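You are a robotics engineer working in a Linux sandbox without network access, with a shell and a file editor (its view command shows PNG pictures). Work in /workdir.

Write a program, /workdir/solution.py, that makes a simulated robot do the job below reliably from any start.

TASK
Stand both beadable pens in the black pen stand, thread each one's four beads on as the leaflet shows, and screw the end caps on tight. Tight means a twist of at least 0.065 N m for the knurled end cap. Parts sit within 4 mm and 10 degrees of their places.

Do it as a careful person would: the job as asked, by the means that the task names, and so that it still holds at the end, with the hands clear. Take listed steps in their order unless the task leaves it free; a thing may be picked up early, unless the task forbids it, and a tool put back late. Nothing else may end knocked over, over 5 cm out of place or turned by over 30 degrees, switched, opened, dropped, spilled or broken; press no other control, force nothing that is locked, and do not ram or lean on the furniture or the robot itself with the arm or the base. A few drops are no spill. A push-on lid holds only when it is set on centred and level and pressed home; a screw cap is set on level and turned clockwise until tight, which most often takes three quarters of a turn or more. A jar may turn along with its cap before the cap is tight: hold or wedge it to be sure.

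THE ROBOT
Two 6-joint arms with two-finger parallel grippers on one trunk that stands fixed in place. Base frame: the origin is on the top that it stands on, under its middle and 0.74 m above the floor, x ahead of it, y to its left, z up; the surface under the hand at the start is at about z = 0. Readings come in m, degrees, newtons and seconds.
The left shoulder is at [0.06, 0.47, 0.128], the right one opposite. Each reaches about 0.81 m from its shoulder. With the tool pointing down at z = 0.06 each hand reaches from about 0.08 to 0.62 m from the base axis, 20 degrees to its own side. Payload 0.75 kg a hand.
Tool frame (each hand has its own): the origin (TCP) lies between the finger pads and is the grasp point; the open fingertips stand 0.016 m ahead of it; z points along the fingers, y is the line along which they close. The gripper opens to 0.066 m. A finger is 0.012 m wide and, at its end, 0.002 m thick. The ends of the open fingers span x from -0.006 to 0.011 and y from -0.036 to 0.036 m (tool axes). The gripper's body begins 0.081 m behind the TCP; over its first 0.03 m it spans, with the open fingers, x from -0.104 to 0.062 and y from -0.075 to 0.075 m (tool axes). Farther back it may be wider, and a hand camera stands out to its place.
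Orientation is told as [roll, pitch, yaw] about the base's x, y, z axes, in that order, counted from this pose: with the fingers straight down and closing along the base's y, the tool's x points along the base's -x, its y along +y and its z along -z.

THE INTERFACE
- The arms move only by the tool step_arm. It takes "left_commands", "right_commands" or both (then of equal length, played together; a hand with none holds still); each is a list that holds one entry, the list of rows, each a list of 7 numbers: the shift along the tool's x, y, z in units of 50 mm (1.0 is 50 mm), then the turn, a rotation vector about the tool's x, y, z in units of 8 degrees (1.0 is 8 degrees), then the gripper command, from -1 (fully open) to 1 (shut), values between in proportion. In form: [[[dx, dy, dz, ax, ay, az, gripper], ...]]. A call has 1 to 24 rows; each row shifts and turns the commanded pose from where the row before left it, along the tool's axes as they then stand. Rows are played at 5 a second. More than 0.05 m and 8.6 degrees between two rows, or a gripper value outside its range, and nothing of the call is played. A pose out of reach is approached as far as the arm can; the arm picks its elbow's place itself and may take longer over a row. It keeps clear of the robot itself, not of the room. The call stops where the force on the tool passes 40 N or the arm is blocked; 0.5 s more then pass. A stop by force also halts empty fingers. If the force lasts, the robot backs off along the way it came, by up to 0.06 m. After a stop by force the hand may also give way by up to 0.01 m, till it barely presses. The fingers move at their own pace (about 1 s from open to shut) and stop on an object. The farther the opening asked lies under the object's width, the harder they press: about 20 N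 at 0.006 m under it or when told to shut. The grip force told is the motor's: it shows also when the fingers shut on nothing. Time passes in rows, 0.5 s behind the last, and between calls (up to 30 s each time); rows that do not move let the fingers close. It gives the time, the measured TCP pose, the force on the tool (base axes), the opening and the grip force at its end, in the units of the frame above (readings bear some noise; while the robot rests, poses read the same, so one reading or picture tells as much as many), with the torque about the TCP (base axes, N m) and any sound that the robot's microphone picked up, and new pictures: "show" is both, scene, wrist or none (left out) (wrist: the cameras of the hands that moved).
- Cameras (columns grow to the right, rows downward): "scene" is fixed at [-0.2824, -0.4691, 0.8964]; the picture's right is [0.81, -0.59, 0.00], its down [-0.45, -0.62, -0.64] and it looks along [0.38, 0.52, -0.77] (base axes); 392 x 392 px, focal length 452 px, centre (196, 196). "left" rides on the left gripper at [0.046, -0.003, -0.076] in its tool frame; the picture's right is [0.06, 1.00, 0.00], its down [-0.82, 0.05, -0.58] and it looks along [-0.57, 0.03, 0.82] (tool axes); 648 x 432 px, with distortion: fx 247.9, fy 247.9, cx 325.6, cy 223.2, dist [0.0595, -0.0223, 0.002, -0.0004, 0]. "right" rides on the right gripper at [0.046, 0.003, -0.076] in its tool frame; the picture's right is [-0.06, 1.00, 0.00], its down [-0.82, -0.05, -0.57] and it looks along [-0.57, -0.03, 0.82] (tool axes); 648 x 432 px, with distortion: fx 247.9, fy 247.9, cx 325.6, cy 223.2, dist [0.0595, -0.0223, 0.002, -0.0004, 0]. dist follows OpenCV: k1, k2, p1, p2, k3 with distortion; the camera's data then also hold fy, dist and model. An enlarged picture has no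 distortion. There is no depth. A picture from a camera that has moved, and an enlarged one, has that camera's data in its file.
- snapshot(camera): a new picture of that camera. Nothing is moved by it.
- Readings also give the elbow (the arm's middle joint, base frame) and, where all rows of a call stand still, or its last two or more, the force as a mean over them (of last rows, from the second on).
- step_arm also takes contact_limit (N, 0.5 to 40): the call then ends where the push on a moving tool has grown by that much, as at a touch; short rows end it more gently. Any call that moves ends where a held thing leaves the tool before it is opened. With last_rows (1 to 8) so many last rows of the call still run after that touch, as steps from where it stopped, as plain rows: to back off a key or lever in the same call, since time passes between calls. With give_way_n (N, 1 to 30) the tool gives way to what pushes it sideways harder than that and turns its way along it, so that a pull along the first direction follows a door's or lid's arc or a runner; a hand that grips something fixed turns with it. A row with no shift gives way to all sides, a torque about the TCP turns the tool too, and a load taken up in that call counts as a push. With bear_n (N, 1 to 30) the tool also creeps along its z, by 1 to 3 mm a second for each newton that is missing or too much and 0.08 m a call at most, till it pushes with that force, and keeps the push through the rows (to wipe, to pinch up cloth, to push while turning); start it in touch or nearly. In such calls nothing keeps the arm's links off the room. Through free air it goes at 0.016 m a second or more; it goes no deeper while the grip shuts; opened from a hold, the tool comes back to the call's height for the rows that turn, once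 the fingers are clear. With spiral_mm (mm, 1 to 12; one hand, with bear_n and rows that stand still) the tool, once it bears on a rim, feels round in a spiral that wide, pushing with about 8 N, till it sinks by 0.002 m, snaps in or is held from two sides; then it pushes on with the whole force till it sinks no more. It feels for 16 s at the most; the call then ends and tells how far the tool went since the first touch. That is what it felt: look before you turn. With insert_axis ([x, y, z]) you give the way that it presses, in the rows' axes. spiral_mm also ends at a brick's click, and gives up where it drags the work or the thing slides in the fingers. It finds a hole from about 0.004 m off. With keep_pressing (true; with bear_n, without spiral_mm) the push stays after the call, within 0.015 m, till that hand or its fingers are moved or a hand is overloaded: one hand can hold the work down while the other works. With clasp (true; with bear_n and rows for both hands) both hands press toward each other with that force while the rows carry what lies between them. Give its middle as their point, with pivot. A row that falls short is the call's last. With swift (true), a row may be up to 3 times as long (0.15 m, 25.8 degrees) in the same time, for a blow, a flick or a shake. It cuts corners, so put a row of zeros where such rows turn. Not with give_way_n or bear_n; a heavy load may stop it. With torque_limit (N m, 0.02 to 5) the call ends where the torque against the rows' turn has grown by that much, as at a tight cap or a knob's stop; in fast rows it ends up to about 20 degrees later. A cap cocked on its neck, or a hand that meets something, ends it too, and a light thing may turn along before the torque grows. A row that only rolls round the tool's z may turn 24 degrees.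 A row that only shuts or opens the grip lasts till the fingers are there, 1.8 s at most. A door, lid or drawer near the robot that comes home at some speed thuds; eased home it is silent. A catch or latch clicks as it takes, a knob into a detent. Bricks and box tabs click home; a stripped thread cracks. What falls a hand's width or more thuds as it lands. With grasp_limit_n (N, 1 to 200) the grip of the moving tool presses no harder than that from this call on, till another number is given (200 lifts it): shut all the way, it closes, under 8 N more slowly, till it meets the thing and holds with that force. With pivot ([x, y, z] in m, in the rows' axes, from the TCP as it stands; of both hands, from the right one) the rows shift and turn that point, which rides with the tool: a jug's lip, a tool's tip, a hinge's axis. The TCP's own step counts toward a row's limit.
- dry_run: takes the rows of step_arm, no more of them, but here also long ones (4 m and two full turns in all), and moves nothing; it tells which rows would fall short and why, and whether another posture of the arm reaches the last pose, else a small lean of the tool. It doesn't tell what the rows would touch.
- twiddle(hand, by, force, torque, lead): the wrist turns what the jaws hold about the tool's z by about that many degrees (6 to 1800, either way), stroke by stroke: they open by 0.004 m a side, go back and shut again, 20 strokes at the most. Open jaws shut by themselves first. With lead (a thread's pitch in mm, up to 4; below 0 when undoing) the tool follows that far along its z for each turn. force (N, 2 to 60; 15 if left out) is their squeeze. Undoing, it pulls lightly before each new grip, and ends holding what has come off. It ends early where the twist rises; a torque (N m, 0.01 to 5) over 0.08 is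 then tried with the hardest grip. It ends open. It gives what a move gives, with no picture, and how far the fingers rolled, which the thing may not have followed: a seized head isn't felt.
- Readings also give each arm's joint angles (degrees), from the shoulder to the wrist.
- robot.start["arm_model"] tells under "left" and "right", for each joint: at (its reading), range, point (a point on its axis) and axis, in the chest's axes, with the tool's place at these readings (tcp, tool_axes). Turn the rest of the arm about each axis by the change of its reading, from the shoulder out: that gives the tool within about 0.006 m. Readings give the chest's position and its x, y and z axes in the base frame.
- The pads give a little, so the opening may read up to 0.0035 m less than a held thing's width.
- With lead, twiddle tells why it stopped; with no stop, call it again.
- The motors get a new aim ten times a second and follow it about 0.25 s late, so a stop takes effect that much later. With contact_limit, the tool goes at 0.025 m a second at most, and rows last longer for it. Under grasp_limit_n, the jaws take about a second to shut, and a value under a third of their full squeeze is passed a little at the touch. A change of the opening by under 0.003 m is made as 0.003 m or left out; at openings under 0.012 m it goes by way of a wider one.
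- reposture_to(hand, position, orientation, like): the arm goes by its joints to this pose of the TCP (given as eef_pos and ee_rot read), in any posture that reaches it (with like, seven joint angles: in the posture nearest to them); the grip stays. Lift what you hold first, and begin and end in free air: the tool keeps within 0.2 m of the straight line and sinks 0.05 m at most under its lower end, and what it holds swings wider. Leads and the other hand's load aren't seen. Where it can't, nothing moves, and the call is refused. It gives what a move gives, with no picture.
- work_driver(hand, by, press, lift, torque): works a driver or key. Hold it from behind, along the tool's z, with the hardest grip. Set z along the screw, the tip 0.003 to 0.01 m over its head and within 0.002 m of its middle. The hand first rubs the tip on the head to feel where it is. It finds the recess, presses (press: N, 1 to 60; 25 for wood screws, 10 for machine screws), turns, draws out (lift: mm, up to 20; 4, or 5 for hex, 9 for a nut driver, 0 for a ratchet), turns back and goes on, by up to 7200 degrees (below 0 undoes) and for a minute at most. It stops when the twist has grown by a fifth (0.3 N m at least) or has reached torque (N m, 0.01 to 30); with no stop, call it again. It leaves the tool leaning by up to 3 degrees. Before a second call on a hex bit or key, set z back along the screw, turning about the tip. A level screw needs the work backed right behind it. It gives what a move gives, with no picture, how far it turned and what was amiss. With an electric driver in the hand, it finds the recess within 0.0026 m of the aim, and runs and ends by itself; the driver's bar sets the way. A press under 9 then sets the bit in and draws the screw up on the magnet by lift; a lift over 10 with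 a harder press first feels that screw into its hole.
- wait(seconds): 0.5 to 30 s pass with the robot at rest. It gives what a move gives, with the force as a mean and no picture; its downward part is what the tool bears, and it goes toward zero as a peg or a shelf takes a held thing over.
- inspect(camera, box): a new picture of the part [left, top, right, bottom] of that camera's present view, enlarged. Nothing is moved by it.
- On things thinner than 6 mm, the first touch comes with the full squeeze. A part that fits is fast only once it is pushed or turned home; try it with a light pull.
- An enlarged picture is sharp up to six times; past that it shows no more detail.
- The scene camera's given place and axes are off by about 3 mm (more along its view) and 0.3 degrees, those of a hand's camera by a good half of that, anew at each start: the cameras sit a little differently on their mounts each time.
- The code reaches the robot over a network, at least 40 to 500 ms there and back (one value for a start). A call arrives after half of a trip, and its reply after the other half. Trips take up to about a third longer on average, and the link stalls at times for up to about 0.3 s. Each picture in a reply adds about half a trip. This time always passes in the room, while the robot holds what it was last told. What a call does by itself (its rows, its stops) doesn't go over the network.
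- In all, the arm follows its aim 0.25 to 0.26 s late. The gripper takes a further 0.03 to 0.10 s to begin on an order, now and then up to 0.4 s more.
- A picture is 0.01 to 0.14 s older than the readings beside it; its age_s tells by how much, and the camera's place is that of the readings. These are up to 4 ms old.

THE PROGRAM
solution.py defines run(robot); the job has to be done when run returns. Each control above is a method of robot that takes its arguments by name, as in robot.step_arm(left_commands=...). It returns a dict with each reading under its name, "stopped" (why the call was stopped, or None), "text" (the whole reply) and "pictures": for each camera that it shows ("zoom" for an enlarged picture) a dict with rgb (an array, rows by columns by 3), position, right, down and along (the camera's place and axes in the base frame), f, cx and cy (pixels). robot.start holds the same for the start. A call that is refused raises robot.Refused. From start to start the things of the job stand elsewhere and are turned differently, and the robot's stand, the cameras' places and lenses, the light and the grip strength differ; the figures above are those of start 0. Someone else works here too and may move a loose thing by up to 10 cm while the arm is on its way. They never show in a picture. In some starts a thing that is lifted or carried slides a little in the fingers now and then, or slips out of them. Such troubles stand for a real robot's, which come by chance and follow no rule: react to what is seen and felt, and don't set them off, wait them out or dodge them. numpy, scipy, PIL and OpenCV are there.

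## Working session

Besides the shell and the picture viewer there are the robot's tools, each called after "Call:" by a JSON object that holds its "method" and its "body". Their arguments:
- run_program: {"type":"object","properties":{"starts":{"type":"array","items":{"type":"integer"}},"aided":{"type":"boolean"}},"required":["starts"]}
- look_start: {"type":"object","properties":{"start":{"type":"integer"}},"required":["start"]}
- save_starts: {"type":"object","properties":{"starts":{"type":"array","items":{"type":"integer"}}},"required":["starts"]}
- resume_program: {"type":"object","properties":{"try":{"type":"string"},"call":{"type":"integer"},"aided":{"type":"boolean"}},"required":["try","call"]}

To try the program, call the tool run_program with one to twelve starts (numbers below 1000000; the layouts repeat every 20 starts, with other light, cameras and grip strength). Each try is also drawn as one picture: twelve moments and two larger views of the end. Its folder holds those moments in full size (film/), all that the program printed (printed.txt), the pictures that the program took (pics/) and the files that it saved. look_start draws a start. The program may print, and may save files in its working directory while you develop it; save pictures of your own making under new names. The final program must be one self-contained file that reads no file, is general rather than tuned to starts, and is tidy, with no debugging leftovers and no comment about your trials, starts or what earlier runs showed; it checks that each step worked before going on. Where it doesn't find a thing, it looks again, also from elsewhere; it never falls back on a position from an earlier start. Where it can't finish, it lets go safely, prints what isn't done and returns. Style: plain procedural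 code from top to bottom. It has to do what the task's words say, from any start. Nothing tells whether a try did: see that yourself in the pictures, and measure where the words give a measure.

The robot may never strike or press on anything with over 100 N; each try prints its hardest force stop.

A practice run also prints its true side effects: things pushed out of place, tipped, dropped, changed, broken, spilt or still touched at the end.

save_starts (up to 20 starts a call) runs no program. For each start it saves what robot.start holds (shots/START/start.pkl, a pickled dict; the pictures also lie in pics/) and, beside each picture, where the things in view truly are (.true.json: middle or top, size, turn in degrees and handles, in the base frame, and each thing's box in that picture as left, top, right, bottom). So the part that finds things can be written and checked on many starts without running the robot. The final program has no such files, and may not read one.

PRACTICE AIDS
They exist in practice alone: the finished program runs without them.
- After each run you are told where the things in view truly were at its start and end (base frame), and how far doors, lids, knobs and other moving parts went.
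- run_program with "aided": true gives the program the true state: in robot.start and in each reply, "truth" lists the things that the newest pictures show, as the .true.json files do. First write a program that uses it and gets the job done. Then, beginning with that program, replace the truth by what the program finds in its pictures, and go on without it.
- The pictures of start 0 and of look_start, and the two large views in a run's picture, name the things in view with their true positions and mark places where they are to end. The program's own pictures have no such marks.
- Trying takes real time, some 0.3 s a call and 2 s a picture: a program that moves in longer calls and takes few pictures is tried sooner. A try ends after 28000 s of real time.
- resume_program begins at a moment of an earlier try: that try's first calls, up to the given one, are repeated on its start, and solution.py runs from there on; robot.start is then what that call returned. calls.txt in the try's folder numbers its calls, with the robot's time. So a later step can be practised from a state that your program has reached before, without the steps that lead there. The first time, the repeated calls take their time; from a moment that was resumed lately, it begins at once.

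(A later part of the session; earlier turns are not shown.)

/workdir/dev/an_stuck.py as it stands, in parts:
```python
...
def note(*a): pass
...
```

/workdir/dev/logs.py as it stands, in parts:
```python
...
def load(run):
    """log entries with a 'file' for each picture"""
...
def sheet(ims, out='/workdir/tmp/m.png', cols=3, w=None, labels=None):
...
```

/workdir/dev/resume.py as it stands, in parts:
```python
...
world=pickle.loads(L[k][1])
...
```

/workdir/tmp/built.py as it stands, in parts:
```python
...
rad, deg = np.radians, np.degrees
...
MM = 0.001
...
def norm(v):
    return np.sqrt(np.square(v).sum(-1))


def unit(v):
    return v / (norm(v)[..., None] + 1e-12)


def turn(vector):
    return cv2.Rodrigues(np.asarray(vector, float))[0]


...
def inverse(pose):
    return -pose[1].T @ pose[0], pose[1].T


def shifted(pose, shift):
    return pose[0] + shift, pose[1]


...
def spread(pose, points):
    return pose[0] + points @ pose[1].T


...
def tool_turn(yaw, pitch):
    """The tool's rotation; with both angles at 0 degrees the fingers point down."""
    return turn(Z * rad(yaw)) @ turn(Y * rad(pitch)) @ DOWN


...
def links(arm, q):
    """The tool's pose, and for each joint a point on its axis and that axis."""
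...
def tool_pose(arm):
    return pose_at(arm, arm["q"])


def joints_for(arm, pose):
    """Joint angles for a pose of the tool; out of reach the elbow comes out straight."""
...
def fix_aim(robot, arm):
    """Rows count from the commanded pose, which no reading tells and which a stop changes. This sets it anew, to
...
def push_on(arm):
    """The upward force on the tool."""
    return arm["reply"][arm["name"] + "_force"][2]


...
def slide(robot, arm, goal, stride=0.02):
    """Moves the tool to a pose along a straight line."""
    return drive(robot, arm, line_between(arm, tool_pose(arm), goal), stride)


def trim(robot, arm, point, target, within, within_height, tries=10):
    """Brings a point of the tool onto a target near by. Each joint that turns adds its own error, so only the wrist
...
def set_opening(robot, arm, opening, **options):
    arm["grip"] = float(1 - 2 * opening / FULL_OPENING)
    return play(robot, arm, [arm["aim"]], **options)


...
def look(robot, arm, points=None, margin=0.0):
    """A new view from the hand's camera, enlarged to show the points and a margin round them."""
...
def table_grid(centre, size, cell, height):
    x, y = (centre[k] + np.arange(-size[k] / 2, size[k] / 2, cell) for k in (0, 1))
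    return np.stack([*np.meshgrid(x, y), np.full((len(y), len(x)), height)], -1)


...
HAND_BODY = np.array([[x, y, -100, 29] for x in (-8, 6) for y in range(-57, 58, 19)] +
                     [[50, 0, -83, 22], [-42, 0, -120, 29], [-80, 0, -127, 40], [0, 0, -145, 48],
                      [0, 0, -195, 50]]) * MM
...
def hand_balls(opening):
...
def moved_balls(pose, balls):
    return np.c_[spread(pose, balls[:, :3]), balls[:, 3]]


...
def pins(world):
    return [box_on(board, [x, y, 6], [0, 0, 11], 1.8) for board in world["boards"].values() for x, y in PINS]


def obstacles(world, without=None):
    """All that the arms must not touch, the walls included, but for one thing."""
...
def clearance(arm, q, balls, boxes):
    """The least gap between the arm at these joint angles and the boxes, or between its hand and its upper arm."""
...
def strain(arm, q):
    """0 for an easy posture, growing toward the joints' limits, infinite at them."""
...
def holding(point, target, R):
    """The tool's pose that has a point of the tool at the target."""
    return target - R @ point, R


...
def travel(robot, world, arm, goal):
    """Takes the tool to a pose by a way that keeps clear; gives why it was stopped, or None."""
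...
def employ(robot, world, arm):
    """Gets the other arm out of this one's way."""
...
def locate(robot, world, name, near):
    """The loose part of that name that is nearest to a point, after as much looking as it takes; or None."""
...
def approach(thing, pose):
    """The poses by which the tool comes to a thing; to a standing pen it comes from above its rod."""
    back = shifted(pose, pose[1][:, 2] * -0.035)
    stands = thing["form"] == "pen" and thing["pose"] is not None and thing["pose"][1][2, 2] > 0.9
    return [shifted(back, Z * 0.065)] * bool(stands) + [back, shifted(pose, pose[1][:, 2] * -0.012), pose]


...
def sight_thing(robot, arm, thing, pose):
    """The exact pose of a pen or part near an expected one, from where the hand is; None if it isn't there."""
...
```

```bash
cd /workdir/dev; cat > exp_free.py <<'E'
def _truth(robot, arm):
    T = robot.inspect(camera=arm['name'], box=[0, 0, 648, 432]).get('truth') or []
    y = [t for t in T if 'yellow' in t['name']]; b = [t for t in T if 'board' in t['name'] and t['centre'][1] > -0.1]
    if not y or not b: return '?'
    y, b = y[0], b[0]
    pin = np.array(b['centre']) + turn(Z * rad(b['yaw'] + 90)) @ [-0.01, -0.026, 0]
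    return 'bead %s yaw %d tilt %d ft %s | board z %.0f yaw %d tilt %d | off %.1f' % (np.array(y['centre']) * 1000, y['yaw'], y['tilt'], np.array(y['foot_top_z']) * 1000, b['centre'][2] * 1000, b['yaw'], b['tilt'], norm((y['centre'] - pin)[:2]) * 1000)

def _say(robot, tag, arm, truth=True):
    r = arm['reply']; n = arm['name']; p, R = tool_pose(arm)
    print(tag, np.round(p * 1000, 1), r[n + '_force'], r[n + '_moment'][2], 'w %.1f' % (arm['width'] * 1000), 'L', r['left_force'][2], 'STOP' if r['stopped'] else '', _truth(robot, arm) if truth else '')

def pressing_pose(world, helper, board, point, busy):
    boxes, balls, best = obstacles(world), hand_balls(0), (np.inf, None)
    for spot in spread(board, table_grid([0, 0], (0.15, 0.13), 0.02, 6 * MM).reshape(-1, 3)):
        if norm(spot - point) < 0.05: continue
        for yaw in range(0, 360, 20):
            for pitch in (-50, -35, 35, 50):
                pose = holding(np.array([3, 0, 17]) * MM, spot, tool_turn(yaw, pitch))
                q = joints_for(helper, pose)
                s = strain(helper, q)
                if s > best[0]: continue
                mine = moved_balls(pose, balls)
                room = (norm(mine[:, None, :3] - busy[:, :3]) - mine[:, None, 3] - busy[:, 3]).min()
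                cost = s + 40 * max(0.04 - room, 0)
                if cost < best[0] and clearance(helper, joints_for(helper, shifted(pose, Z * 0.012)), balls, boxes) > 5 * MM:
                    best = cost, pose, room
    print('press', best)
    return best[1]

def resumed(robot, world, last):
    helper, arm = world['arms']
    for a in world['arms']: fix_aim(robot, a)
    thing = locate(robot, world, 'yellow', np.array([.19, .1, 0]))
    point = thing['pose'][0]
    pin = min((box[0] for box in pins(world)), key=lambda pin: norm(pin - point))
    radial = unit((pin - point) * [1, 1, 0])
    yaw = deg(np.arctan2(radial[1], radial[0])) - 90 + 22.5
    print('offset', (pin - point) * 1000, yaw)
    hold = np.array([3, 0, 10]) * MM
    pose = holding(hold, point, tool_turn(yaw, 0))
    fix_aim(robot, employ(robot, world, arm))
    set_opening(robot, arm, 0.032)
    print(travel(robot, world, arm, approach(thing, pose)[0]))
    found = sight_thing(robot, arm, thing, thing['pose'])
    pose = shifted(pose, (found[0] - point) * [1, 1, 0]); pin = pin + (found[0] - point) * [1, 1, 0]
    slide(robot, arm, shifted(pose, Z * 0.012))
    trim(robot, arm, hold, spread(pose, hold), 1.2 * MM, 1.2 * MM)
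    set_opening(robot, arm, 0.0, grasp_limit_n=200); _say(robot, 'shut', arm)
    start = tool_pose(arm); pivot = spread(inverse(start), pin)
    busy = np.vstack([moved_balls(holding(pivot, pin, turn(Z * rad(a)) @ start[1]), hand_balls(0.018)) for a in (-30, 0, 30)])
    press = pressing_pose(world, helper, world['boards']['left'], point, busy)
    set_opening(robot, helper, 0.0)
    back = shifted(press, -0.06 * press[1][:, 2] + Z * 0.02)
    print(travel(robot, world, helper, back))
    for depth in (-10, 0, 5, 10, 14):
        slide(robot, helper, shifted(press, -Z * depth * MM)); _say(robot, 'press %d' % depth, helper, False)
        if push_on(helper) > 14: break
    note('step', 'held', start, pin, pose)
    for up in (4, 8, 12, 16, 20, 25):
        stopped = slide(robot, arm, shifted(start, Z * up * MM)); _say(robot, 'pull %d' % up, arm)
        if stopped: break
    look(robot, arm, spread(tool_pose(arm), Z * 0.011), 0.03)
E
python3 resume.py 039_start1010 404 exp_free.py
```

```text
resume try 039_start1010 call 208 ('step', 'yellow', 'teal') 349.0
```

Call:
{"method": "resume_program", "body": {"try": "039_start1010", "call": 208, "aided": true}}

```text
start 1010: the program ran to its end; ended at 413 s after 41 calls; force stops 0; side effects: bead yellow is still touched; bead yellow does not stay where it was left; picture: runs/044_start1010/film.png
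truly, at the start (base frame, m): black pen stand middle [0.246, -0.069, 0.024], turned 112.0 degrees; pink beadable pen middle [0.258, 0.135, 0.078], turned -90.0 degrees; purple round bead middle [0.303, -0.279, 0.008], turned 24.0 degrees; white faceted bead middle [0.127, -0.218, 0.013], turned 93.0 degrees; red round bead middle [0.234, 0.094, 0.014], turned 177.0 degrees; teal beadable pen middle [0.258, -0.245, 0.078], turned -90.0 degrees; blue round bead middle [0.173, 0.045, 0.008], turned -6.0 degrees; yellow faceted bead middle [0.193, 0.103, 0.013], turned -158.0 degrees; silver spacer bead middle [0.138, -0.277, 0.01], turned 1.0 degrees; green round bead middle [0.221, -0.187, 0.014], turned 179.0 degrees; knurled end cap middle [0.122, -0.337, 0.007], turned 179.0 degrees; pink t-shirt middle [0.462, -0.511, 0.026], its own corners (two of the hem, then the upper outer ends) [[0.48, -0.518, 0.001], [0.446, -0.46, 0.001], [0.424, -0.424, 0.005], [0.529, -0.584, 0.001]], the middle of its top edge [0.461, -0.396, 0.001], 24% lying open; beaded pens leaflet middle [0.443, -0.163, 0.133], turned -90.0 degrees; bead board middle [0.2, -0.245, 0.025], turned -90.0 degrees; folded teal t-shirt middle [0.397, 0.828, 0.031], turned -90.0 degrees; folded purple t-shirt middle [0.404, 0.829, 0.01], turned -91.0 degrees
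truly, at the end (base frame, m): black pen stand middle [0.246, -0.069, 0.024], turned 112.0 degrees; gold spacer bead middle [0.297, 0.046, 0.004], turned -73.0 degrees; white faceted bead middle [0.126, -0.218, 0.013], turned 93.0 degrees; red round bead middle [0.231, 0.09, 0.015], turned 177.0 degrees; yellow faceted bead middle [0.194, 0.104, 0.015], turned -155.0 degrees; silver spacer bead middle [0.137, -0.277, 0.01], turned 1.0 degrees; knurled end cap middle [0.289, 0.123, 0.014], turned -167.0 degrees; knurled end cap middle [0.122, -0.337, 0.007], turned 179.0 degrees; bead board middle [0.2, 0.136, 0.026], turned -88.0 degrees; bead board middle [0.199, -0.245, 0.025], turned -90.0 degrees; beaded pens leaflet middle [0.443, -0.163, 0.133], turned -90.0 degrees
offset [-2.93  5.95 -8.1 ] 48.669307787372304
None
shut [193.2 105.6  24.8] [-1.3, -5.2, 0.8] 0.02 w 15.9 L 0.2  bead [193. 103.  14.] yaw -156 tilt 3 ft [ 6. 21.] | board z 25 yaw -89 tilt 0 | off 6.8
press (np.float64(0.1704796349634852), (array([0.11, 0.19, 0.01]), array([[ 0.64, -0.  ,  0.77],
       [-0.  , -1.  , -0.  ],
       [ 0.77,  0.  , -0.64]])), np.float64(0.03685356171684759))
out of reach
press -10 [238.1 279.3 171.5] [-0.4, 0.3, -0.8] 0.02 w 0.0 L -0.8  
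press 0 [238.1 278.8 172.2] [0.3, 0.4, -0.4] 0.02 w 0.0 L -0.4  
press 5 [238.2 278.8 172.4] [-0.9, -0.3, -0.7] 0.04 w 0.0 L -0.7  
press 10 [238.6 278.7 173. ] [-0.1, -0.2, -0.3] -0.02 w 0.0 L -0.3  
press 14 [238.6 278.7 173.1] [-0.2, 0.5, -0.8] -0.01 w 0.0 L -0.8  
pull 4 [193.5 106.2  24.9] [-3.2, -6.6, -1.8] -0.07 w 15.9 L -0.2  bead [193. 104.  14.] yaw -156 tilt 3 ft [ 6. 21.] | board z 25 yaw -88 tilt 0 | off 6.5
pull 8 [193.8 106.2  26.1] [-1.5, -4.7, -2.5] 0.03 w 15.9 L 0.0  bead [194. 104.  15.] yaw -155 tilt 3 ft [ 7. 22.] | board z 26 yaw -88 tilt 1 | off 7.0
```

```bash
cd /workdir/dev; tail -8 ../runs/044_start1010/printed.txt | cut -c1-200; python3 - <<'E' 2>&1 | head -30
from lib import *
L=load('044_start1010')
for i,e in enumerate(L):
    if e[2] and 'text' in e[2] and ('reach' in e[2]['text'] or e[2].get('stopped')):
        t=e[2]['text']; k=t.find('reach'); print(i,e[0],t[max(0,k-80):k+260].replace('\n',' '), e[2]['left_joint angles'])
E
```

```text
out of reach
press -10 [238.1 279.3 171.5] [-0.4, 0.3, -0.8] 0.02 w 0.0 L -0.8  
press 0 [238.1 278.8 172.2] [0.3, 0.4, -0.4] 0.02 w 0.0 L -0.4  
press 5 [238.2 278.8 172.4] [-0.9, -0.3, -0.7] 0.04 w 0.0 L -0.7  
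press 10 [238.6 278.7 173. ] [-0.1, -0.2, -0.3] -0.02 w 0.0 L -0.3  
press 14 [238.6 278.7 173.1] [-0.2, 0.5, -0.8] -0.01 w 0.0 L -0.8  
pull 4 [193.5 106.2  24.9] [-3.2, -6.6, -1.8] -0.07 w 15.9 L -0.2  bead [193. 104.  14.] yaw -156 tilt 3 ft [ 6. 21.] | board z 25 yaw -88 tilt 0 | off 6.5
pull 8 [193.8 106.2  26.1] [-1.5, -4.7, -2.5] 0.03 w 15.9 L 0.0  bead [194. 104.  15.] yaw -155 tilt 3 ft [ 7. 22.] | board z 26 yaw -88 tilt 1 | off 7.0
43 step_arm  115.1, -22.3, 90.0, -23.2] left_elbow: [0.067, 0.455, 0.4329] left hand out of reach, approached as far as the arm can: row 15 (row 15: the arm would meet the other arm; short by 0.013 m and 5.0 degrees) right_eef_pos: [0.1954, 0.1037, 0.0291] right_ee_rot: [1.2, 1.6, 49.2] right_force: [-0.5, -4.3, 0.5] right_moment: [0.01, -0.04, 0.07] [64.6, -8.2, 0.0, 115.1, -22.3, 90.0, -23.2]
45 step_arm  115.1, -22.6, 90.0, -23.2] left_elbow: [0.067, 0.455, 0.4329] left hand out of reach, approached as far as the arm can: row 1 (row 1: the arm would meet the other arm; short by 0.011 m and 4.0 degrees) right_eef_pos: [0.1954, 0.1037, 0.029] right_ee_rot: [1.3, 1.6, 49.2] right_force: [-1.1, -3.2, 1.0] right_moment: [0.05, -0.01, 0.03] ri [64.9, -8.1, 0.0, 115.1, -22.6, 90.0, -23.2]
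47 step_arm  115.1, -22.9, 90.1, -23.2] left_elbow: [0.067, 0.455, 0.4329] left hand out of reach, approached as far as the arm can: row 1 (row 1: the arm would meet the other arm; short by 0.012 m and 5.0 degrees) right_eef_pos: [0.1954, 0.1038, 0.029] right_ee_rot: [1.3, 1.6, 49.2] right_force: [-0.8, -3.3, 0.8] right_moment: [0.02, 0.01, 0.07] rig [65.2, -8.1, 0.0, 115.1, -22.9, 90.1, -23.2]
49 step_arm  115.1, -23.0, 90.2, -23.2] left_elbow: [0.067, 0.455, 0.4329] left hand out of reach, approached as far as the arm can: row 1 (row 1: the arm would meet the other arm; short by 0.012 m and 4.0 degrees) right_eef_pos: [0.1954, 0.1038, 0.029] right_ee_rot: [1.3, 1.6, 49.2] right_force: [-0.8, -2.7, 1.6] right_moment: [-0.01, 0.05, 0.02] ri [65.2, -8.1, 0.0, 115.1, -23.0, 90.2, -23.2]
51 step_arm  115.1, -23.3, 90.2, -23.2] left_elbow: [0.067, 0.455, 0.4329] left hand out of reach, approached as far as the arm can: row 1 (row 1: the arm would meet the other arm; short by 0.012 m and 4.0 degrees) right_eef_pos: [0.1954, 0.1039, 0.029] right_ee_rot: [1.3, 1.6, 49.2] right_force: [-0.8, -2.3, 1.4] right_moment: [0.03, 0.0, 0.05] righ [65.4, -8.1, 0.0, 115.1, -23.3, 90.2, -23.2]
53 step_arm  115.1, -23.3, 90.2, -23.2] left_elbow: [0.067, 0.455, 0.4329] left hand out of reach, approached as far as the arm can: row 1 (row 1: the arm would meet the other arm; short by 0.013 m and 4.0 degrees) right_eef_pos: [0.1954, 0.1039, 0.029] right_ee_rot: [1.3, 1.6, 49.2] right_force: [-1.2, -2.5, 1.7] right_moment: [-0.01, 0.03, 0.02] ri [65.4, -8.1, 0.0, 115.1, -23.3, 90.2, -23.2]
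59 step_arm , 22.7, 1.8, 95.2, 26.9] right_elbow: [0.131, -0.184, 0.2091] right hand out of reach, approached as far as the arm can: row 1 (row 1: the arm would meet the other arm; short by 0.013 m and 0.0 degrees) right joints allow a turn about the tool's z of: [140.0, -200.0] chest position: [0.0, -0.0, 0.128] chest axes: [[1.0, 0.0, 0.0], [0.0, 1 [65.4, -8.1, 0.0, 115.0, -23.3, 90.3, -23.3]
```

```bash
cd /workdir/dev; python3 - <<'E'
s=open('exp_free.py').read()
s=s.replace('''def resumed(''','''_BUSY = []
_fixtures = fixtures
def fixtures(world): return _fixtures(world) + _BUSY

def resumed(''')
s=s.replace('''    set_opening(robot, helper, 0.0)
''','''    set_opening(robot, helper, 0.0)
    pivots = links(arm, arm['q'])[1]
    others = np.vstack([moved_balls(start, HAND_BODY), np.c_[np.linspace(pivots[3], pivots[2], 6), np.full(6, 0.05)]])
    _BUSY.extend((b[:3], np.eye(3), np.zeros(3), b[3] + 0.015) for b in others)
''')
s=s.replace("for pitch in (-50, -35, 35, 50)","for pitch in (-55, -40, 40, 55)").replace("40 * max(0.04 - room, 0)","40 * max(0.06 - room, 0)")
open('exp_free.py','w').write(s)
E
python3 resume.py 039_start1010 404 exp_free.py
```

```text
resume try 039_start1010 call 208 ('step', 'yellow', 'teal') 349.0
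```

Call:
{"method": "resume_program", "body": {"try": "039_start1010", "call": 208, "aided": true}}

```text
start 1010: the program ran to its end; ended at 406 s after 34 calls; force stops 0; side effects: pen left board is still touched; picture: runs/045_start1010/film.png
truly, at the start (base frame, m): black pen stand middle [0.246, -0.069, 0.024], turned 112.0 degrees; pink beadable pen middle [0.258, 0.135, 0.078], turned -90.0 degrees; purple round bead middle [0.303, -0.279, 0.008], turned 24.0 degrees; white faceted bead middle [0.127, -0.218, 0.013], turned 93.0 degrees; red round bead middle [0.234, 0.094, 0.014], turned 177.0 degrees; teal beadable pen middle [0.258, -0.245, 0.078], turned -90.0 degrees; blue round bead middle [0.173, 0.045, 0.008], turned -6.0 degrees; yellow faceted bead middle [0.193, 0.103, 0.013], turned -158.0 degrees; silver spacer bead middle [0.138, -0.277, 0.01], turned 1.0 degrees; green round bead middle [0.221, -0.187, 0.014], turned 179.0 degrees; knurled end cap middle [0.122, -0.337, 0.007], turned 179.0 degrees; pink t-shirt middle [0.462, -0.511, 0.026], its own corners (two of the hem, then the upper outer ends) [[0.48, -0.518, 0.001], [0.446, -0.46, 0.001], [0.424, -0.424, 0.005], [0.529, -0.584, 0.001]], the middle of its top edge [0.461, -0.396, 0.001], 24% lying open; beaded pens leaflet middle [0.443, -0.163, 0.133], turned -90.0 degrees; bead board middle [0.2, -0.245, 0.025], turned -90.0 degrees; folded teal t-shirt middle [0.397, 0.828, 0.031], turned -90.0 degrees; folded purple t-shirt middle [0.404, 0.829, 0.01], turned -91.0 degrees
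truly, at the end (base frame, m): black pen stand middle [0.246, -0.069, 0.024], turned 112.0 degrees; gold spacer bead middle [0.297, 0.046, 0.004], turned -73.0 degrees; white faceted bead middle [0.126, -0.218, 0.013], turned 93.0 degrees; red round bead middle [0.21, 0.08, 0.014], turned 176.0 degrees; yellow faceted bead middle [0.185, 0.099, 0.013], turned 167.0 degrees; silver spacer bead middle [0.137, -0.277, 0.01], turned 1.0 degrees; knurled end cap middle [0.262, 0.096, 0.013], turned 176.0 degrees; knurled end cap middle [0.122, -0.337, 0.007], turned 179.0 degrees; bead board middle [0.2, 0.14, 0.025], turned -89.0 degrees; bead board middle [0.199, -0.245, 0.025], turned -90.0 degrees; beaded pens leaflet middle [0.443, -0.163, 0.133], turned -90.0 degrees
offset [-3.01  6.07 -7.85] 48.85215381741607
None
shut [193.5 107.8  23.9] [-0.8, -1.3, 0.5] 0.05 w 15.9 L 0.1  bead [192. 104.  13.] yaw -157 tilt 3 ft [ 6. 21.] | board z 25 yaw -89 tilt 0 | off 6.4
press (np.float64(0.7927526319912097), (array([0.11, 0.19, 0.02]), array([[-0.54,  0.34,  0.77],
       [ 0.2 ,  0.94, -0.28],
       [-0.82,  0.  , -0.57]])), np.float64(0.05092284424827859))
None
press -10 [111.4 194.2  27.8] [-0.8, 0.3, 0.8] 0.0 w 0.0 L 0.8  
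press 0 [112.1 192.1  22.1] [0.0, 0.4, 9.3] -0.01 w 0.0 L 9.3  
press 5 [113.4 189.8  21.7] [0.0, 1.7, 19.0] -0.01 w 0.0 L 19.0  
pull 4 [192.7 107.4  24.7] [-2.0, -3.8, -6.9] -0.04 w 15.9 L 21.3  bead [191. 103.  15.] yaw -156 tilt 2 ft [ 7. 22.] | board z 26 yaw -89 tilt 1 | off 7.3
pull 8 [192.8 107.3  25.2] [1.0, 7.3, -6.1] -0.01 w 15.9 L 18.5  bead [191. 103.  15.] yaw -156 tilt 2 ft [ 8. 22.] | board z 26 yaw -89 tilt 1 | off 7.3
pull 12 [191.1 106.8  32.3] [-2.3, -1.7, -8.8] 0.05 w 15.9 L 26.8  bead [189. 103.  22.] yaw -156 tilt 1 ft [15. 29.] | board z 31 yaw -90 tilt 4 | off 7.3
pull 16 [191.9 107.   36.7] [-1.2, 0.5, -7.9] 0.14 w 16.2 L 26.5  bead [190. 102.  22.] yaw -152 tilt 1 ft [15. 29.] | board z 34 yaw -90 tilt 6 | off 7.8
pull 20 [194.3 107.5  52.8] [-1.6, -3.4, -0.1] 0.0 w 0.0 L 0.7  bead [185.  99.  13.] yaw 167 tilt 0 ft [ 6. 20.] | board z 25 yaw -89 tilt 0 | off 15.8
```

```bash
cut -c1-200 /workdir/runs/045_start1010/printed.txt | tail -14
```

```text
None
shut [193.5 107.8  23.9] [-0.8, -1.3, 0.5] 0.05 w 15.9 L 0.1  bead [192. 104.  13.] yaw -157 tilt 3 ft [ 6. 21.] | board z 25 yaw -89 tilt 0 | off 6.4
press (np.float64(0.7927526319912097), (array([0.11, 0.19, 0.02]), array([[-0.54,  0.34,  0.77],
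       [ 0.2 ,  0.94, -0.28],
       [-0.82,  0.  , -0.57]])), np.float64(0.05092284424827859))
None
press -10 [111.4 194.2  27.8] [-0.8, 0.3, 0.8] 0.0 w 0.0 L 0.8  
press 0 [112.1 192.1  22.1] [0.0, 0.4, 9.3] -0.01 w 0.0 L 9.3  
press 5 [113.4 189.8  21.7] [0.0, 1.7, 19.0] -0.01 w 0.0 L 19.0  
pull 4 [192.7 107.4  24.7] [-2.0, -3.8, -6.9] -0.04 w 15.9 L 21.3  bead [191. 103.  15.] yaw -156 tilt 2 ft [ 7. 22.] | board z 26 yaw -89 tilt 1 | off 7.3
pull 8 [192.8 107.3  25.2] [1.0, 7.3, -6.1] -0.01 w 15.9 L 18.5  bead [191. 103.  15.] yaw -156 tilt 2 ft [ 8. 22.] | board z 26 yaw -89 tilt 1 | off 7.3
pull 12 [191.1 106.8  32.3] [-2.3, -1.7, -8.8] 0.05 w 15.9 L 26.8  bead [189. 103.  22.] yaw -156 tilt 1 ft [15. 29.] | board z 31 yaw -90 tilt 4 | off 7.3
pull 16 [191.9 107.   36.7] [-1.2, 0.5, -7.9] 0.14 w 16.2 L 26.5  bead [190. 102.  22.] yaw -152 tilt 1 ft [15. 29.] | board z 34 yaw -90 tilt 6 | off 7.8
pull 20 [194.3 107.5  52.8] [-1.6, -3.4, -0.1] 0.0 w 0.0 L 0.7  bead [185.  99.  13.] yaw 167 tilt 0 ft [ 6. 20.] | board z 25 yaw -89 tilt 0 | off 15.8
```

```bash
cd /workdir/dev; python3 - <<'E' 2>&1 | head -20
from lib import *
L=load('045_start1010')
ims=[];lab=[]
for i,e in enumerate(L):
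    if e[0]=='inspect' and e[1]['box']==[0,0,648,432] and e[1]['camera']=='right':
        im=cv2.imread(e[2]['pictures']['zoom']['file'])[...,::-1]; ims.append(cv2.resize(im[90:270,200:450],None,fx=1.7,fy=1.7,interpolation=cv2.INTER_CUBIC)); lab.append(i)
    if e[0]=='step_arm' and i>L.__len__()-16: print(i,e[2]['clock'],e[2]['right_gripper_force'],e[2]['stopped'],[l for l in e[2]['text'].split('\n') if 'sound' in l or 'heard' in l])
sheet(ims[-6:],cols=3,labels=lab[-6:])
E
```

```text
38 397.1 32.6 None []
40 398.7 32.8 None []
42 400.2 33.2 None []
44 401.8 32.6 None []
46 404.0 26.0 stopped in row 1 (right hand): the held thing left the tool; the commanded pose is now the measured one []
```

View /workdir/tmp/m.png

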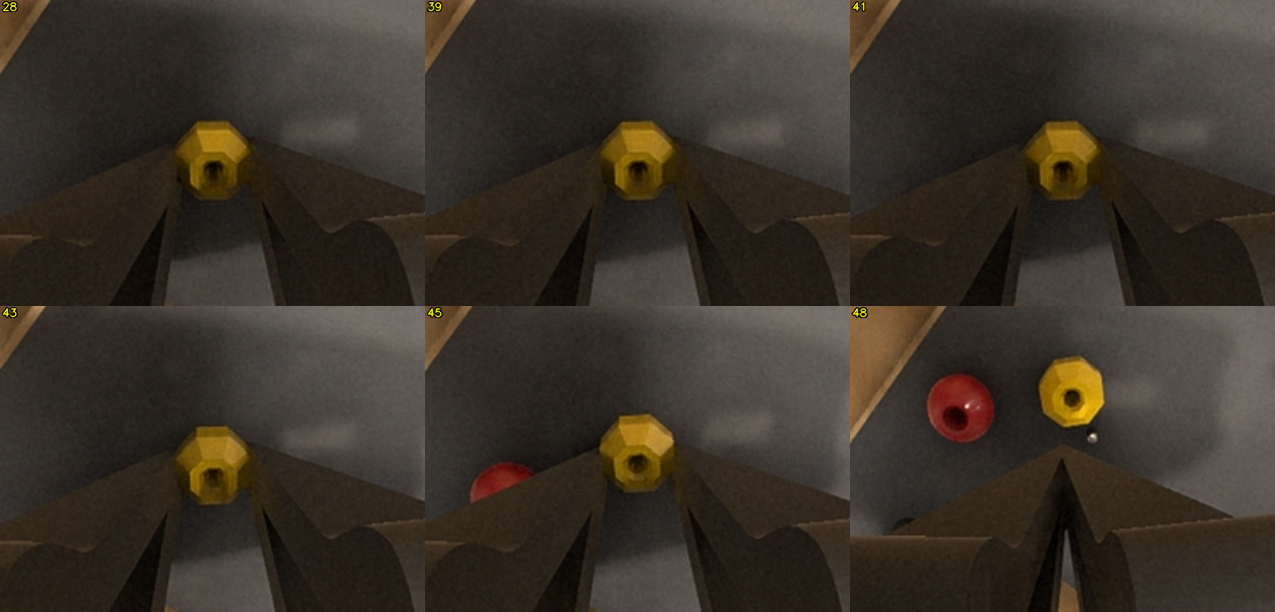

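```bash
cd /workdir/dev; python3 - <<'E'
s=open('exp_free.py').read()
s=s.replace("if norm(spot - point) < 0.05: continue","if norm(spot - point) < 0.04 or (np.abs(spread(inverse(board), 2 * spot - point)[:2]) > [0.09, 0.08]).any(): continue")
s=s.replace("(0.15, 0.13), 0.02, 6","(0.15, 0.13), 0.01, 6").replace("for a in (-30, 0, 30)]","for a in (0,)]").replace("if push_on(helper) > 14","if push_on(helper) > 22")
s=s.replace("for up in (4, 8, 12, 16, 20, 25):","for up in (2, 4, 6, 8, 10, 12, 14, 16, 19, 22, 25):").replace("b[3] + 0.015","b[3] + 0.005")
s=s.replace("(-55, -40, 40, 55)","(-60, -50, 50, 60)")
open('exp_free.py','w').write(s)
E
python3 resume.py 039_start1010 404 exp_free.py
```

```text
resume try 039_start1010 call 208 ('step', 'yellow', 'teal') 349.0
```

Call:
{"method": "resume_program", "body": {"try": "039_start1010", "call": 208, "aided": true}}

```text
start 1010: the program ran to its end; ended at 423 s after 49 calls; force stops 0; side effects: pen left board is still touched; bead yellow is still touched; picture: runs/046_start1010/film.png
truly, at the start (base frame, m): black pen stand middle [0.246, -0.069, 0.024], turned 112.0 degrees; pink beadable pen middle [0.258, 0.135, 0.078], turned -90.0 degrees; purple round bead middle [0.303, -0.279, 0.008], turned 24.0 degrees; white faceted bead middle [0.127, -0.218, 0.013], turned 93.0 degrees; red round bead middle [0.234, 0.094, 0.014], turned 177.0 degrees; teal beadable pen middle [0.258, -0.245, 0.078], turned -90.0 degrees; blue round bead middle [0.173, 0.045, 0.008], turned -6.0 degrees; yellow faceted bead middle [0.193, 0.103, 0.013], turned -158.0 degrees; silver spacer bead middle [0.138, -0.277, 0.01], turned 1.0 degrees; green round bead middle [0.221, -0.187, 0.014], turned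 179.0 degrees; knurled end cap middle [0.122, -0.337, 0.007], turned 179.0 degrees; pink t-shirt middle [0.462, -0.511, 0.026], its own corners (two of the hem, then the upper outer ends) [[0.48, -0.518, 0.001], [0.446, -0.46, 0.001], [0.424, -0.424, 0.005], [0.529, -0.584, 0.001]], the middle of its top edge [0.461, -0.396, 0.001], 24% lying open; beaded pens leaflet middle [0.443, -0.163, 0.133], turned -90.0 degrees; bead board middle [0.2, -0.245, 0.025], turned -90.0 degrees; folded teal t-shirt middle [0.397, 0.828, 0.031], turned -90.0 degrees; folded purple t-shirt middle [0.404, 0.829, 0.01], turned -91.0 degrees
truly, at the end (base frame, m): black pen stand middle [0.246, -0.069, 0.024], turned 112.0 degrees; gold spacer bead middle [0.297, 0.046, 0.004], turned -73.0 degrees; white faceted bead middle [0.126, -0.218, 0.013], turned 93.0 degrees; red round bead middle [0.221, 0.067, 0.014], turned 170.0 degrees; yellow faceted bead middle [0.193, 0.103, 0.038], turned -156.0 degrees; silver spacer bead middle [0.137, -0.277, 0.01], turned 1.0 degrees; knurled end cap middle [0.301, 0.123, 0.007], turned -91.0 degrees; knurled end cap middle [0.122, -0.337, 0.007], turned 179.0 degrees; bead board middle [0.199, 0.135, 0.025], turned -87.0 degrees; bead board middle [0.199, -0.245, 0.025], turned -90.0 degrees; beaded pens leaflet middle [0.443, -0.163, 0.133], turned -90.0 degrees
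offset [-2.92  5.95 -7.8 ] 48.672597643956976
None
shut [194.1 107.4  26.1] [-0.2, -4.7, 1.3] 0.04 w 15.9 L 1.9  bead [192. 103.  14.] yaw -156 tilt 3 ft [ 6. 21.] | board z 25 yaw -88 tilt 0 | off 7.0
press (np.float64(1.9167917639082805), (array([0.14, 0.09, 0.02]), array([[-0.64,  0.  ,  0.77],
       [ 0.  ,  1.  ,  0.  ],
       [-0.77,  0.  , -0.64]])), np.float64(0.01208020590229299))
None
press -10 [143.8  89.6  29.4] [-0.3, -1.3, 1.3] 0.03 w 0.0 L 1.3  
press 0 [144.9  87.2  22.8] [-0.3, -0.6, 6.4] 0.03 w 0.0 L 6.4  
press 5 [145.4  86.5  22.6] [0.3, 0.4, 14.4] 0.03 w 0.0 L 14.4  
press 10 [146.3  84.   22.6] [-0.3, 0.7, 18.6] 0.09 w 0.0 L 18.6  
press 14 [145.8  81.3  22.5] [0.2, -0.4, 21.3] 0.04 w 0.0 L 21.3  
pull 2 [193.8 108.1  25.8] [-0.7, -2.6, -7.3] 0.02 w 15.9 L 22.3  bead [192. 104.  14.] yaw -155 tilt 3 ft [ 6. 21.] | board z 25 yaw -88 tilt 0 | off 7.3
pull 4 [193.7 107.9  25.9] [1.6, 10.4, -1.6] 0.02 w 15.9 L 23.7  bead [192. 104.  14.] yaw -155 tilt 3 ft [ 6. 21.] | board z 25 yaw -88 tilt 0 | off 6.5
pull 6 [193.8 107.4  26. ] [-0.7, -1.3, 0.4] -0.21 w 15.9 L 21.9  bead [192. 103.  14.] yaw -155 tilt 3 ft [ 6. 21.] | board z 25 yaw -88 tilt 0 | off 7.3
pull 8 [193.3 104.7  26.1] [0.5, 3.1, -0.2] 0.03 w 15.9 L 22.3  bead [192. 101.  14.] yaw -156 tilt 3 ft [ 7. 22.] | board z 25 yaw -88 tilt 0 | off 6.5
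pull 10 [194.5 105.   27.6] [-2.2, -3.7, -16.6] -0.17 w 15.9 L 25.6  bead [193. 101.  16.] yaw -155 tilt 4 ft [ 8. 24.] | board z 27 yaw -88 tilt 2 | off 6.5
pull 12 [194.3 105.3  27.6] [0.6, 5.2, -13.1] -0.08 w 15.9 L 21.7  bead [192. 101.  15.] yaw -155 tilt 4 ft [ 8. 23.] | board z 26 yaw -87 tilt 1 | off 6.7
pull 14 [195.9 103.7  32. ] [-0.9, -4.9, -18.2] 0.03 w 15.9 L 27.7  bead [194. 100.  20.] yaw -156 tilt 6 ft [12. 28.] | board z 32 yaw -88 tilt 3 | off 5.6
pull 16 [196.5 104.1  37.7] [-1.0, -10.9, -18.3] -0.1 w 15.9 L 30.6  bead [195. 100.  25.] yaw -155 tilt 10 ft [16. 34.] | board z 36 yaw -88 tilt 7 | off 7.6
pull 19 [193.8 107.9  48.7] [-0.4, -0.1, -0.7] 0.04 w 15.9 L 23.5  bead [192. 103.  36.] yaw -155 tilt 10 ft [27. 44.] | board z 25 yaw -87 tilt 0 | off 5.7
pull 22 [194.9 109.5  49.4] [1.4, 2.0, 0.8] 0.0 w 15.9 L 23.2  bead [193. 105.  35.] yaw -156 tilt 11 ft [27. 44.] | board z 25 yaw -87 tilt 0 | off 4.4
pull 25 [194.6 107.3  51.5] [-1.0, -2.9, 0.4] -0.02 w 15.9 L 23.0  bead [193. 103.  38.] yaw -156 tilt 10 ft [30. 47.] | board z 25 yaw -87 tilt 0 | off 6.1
```

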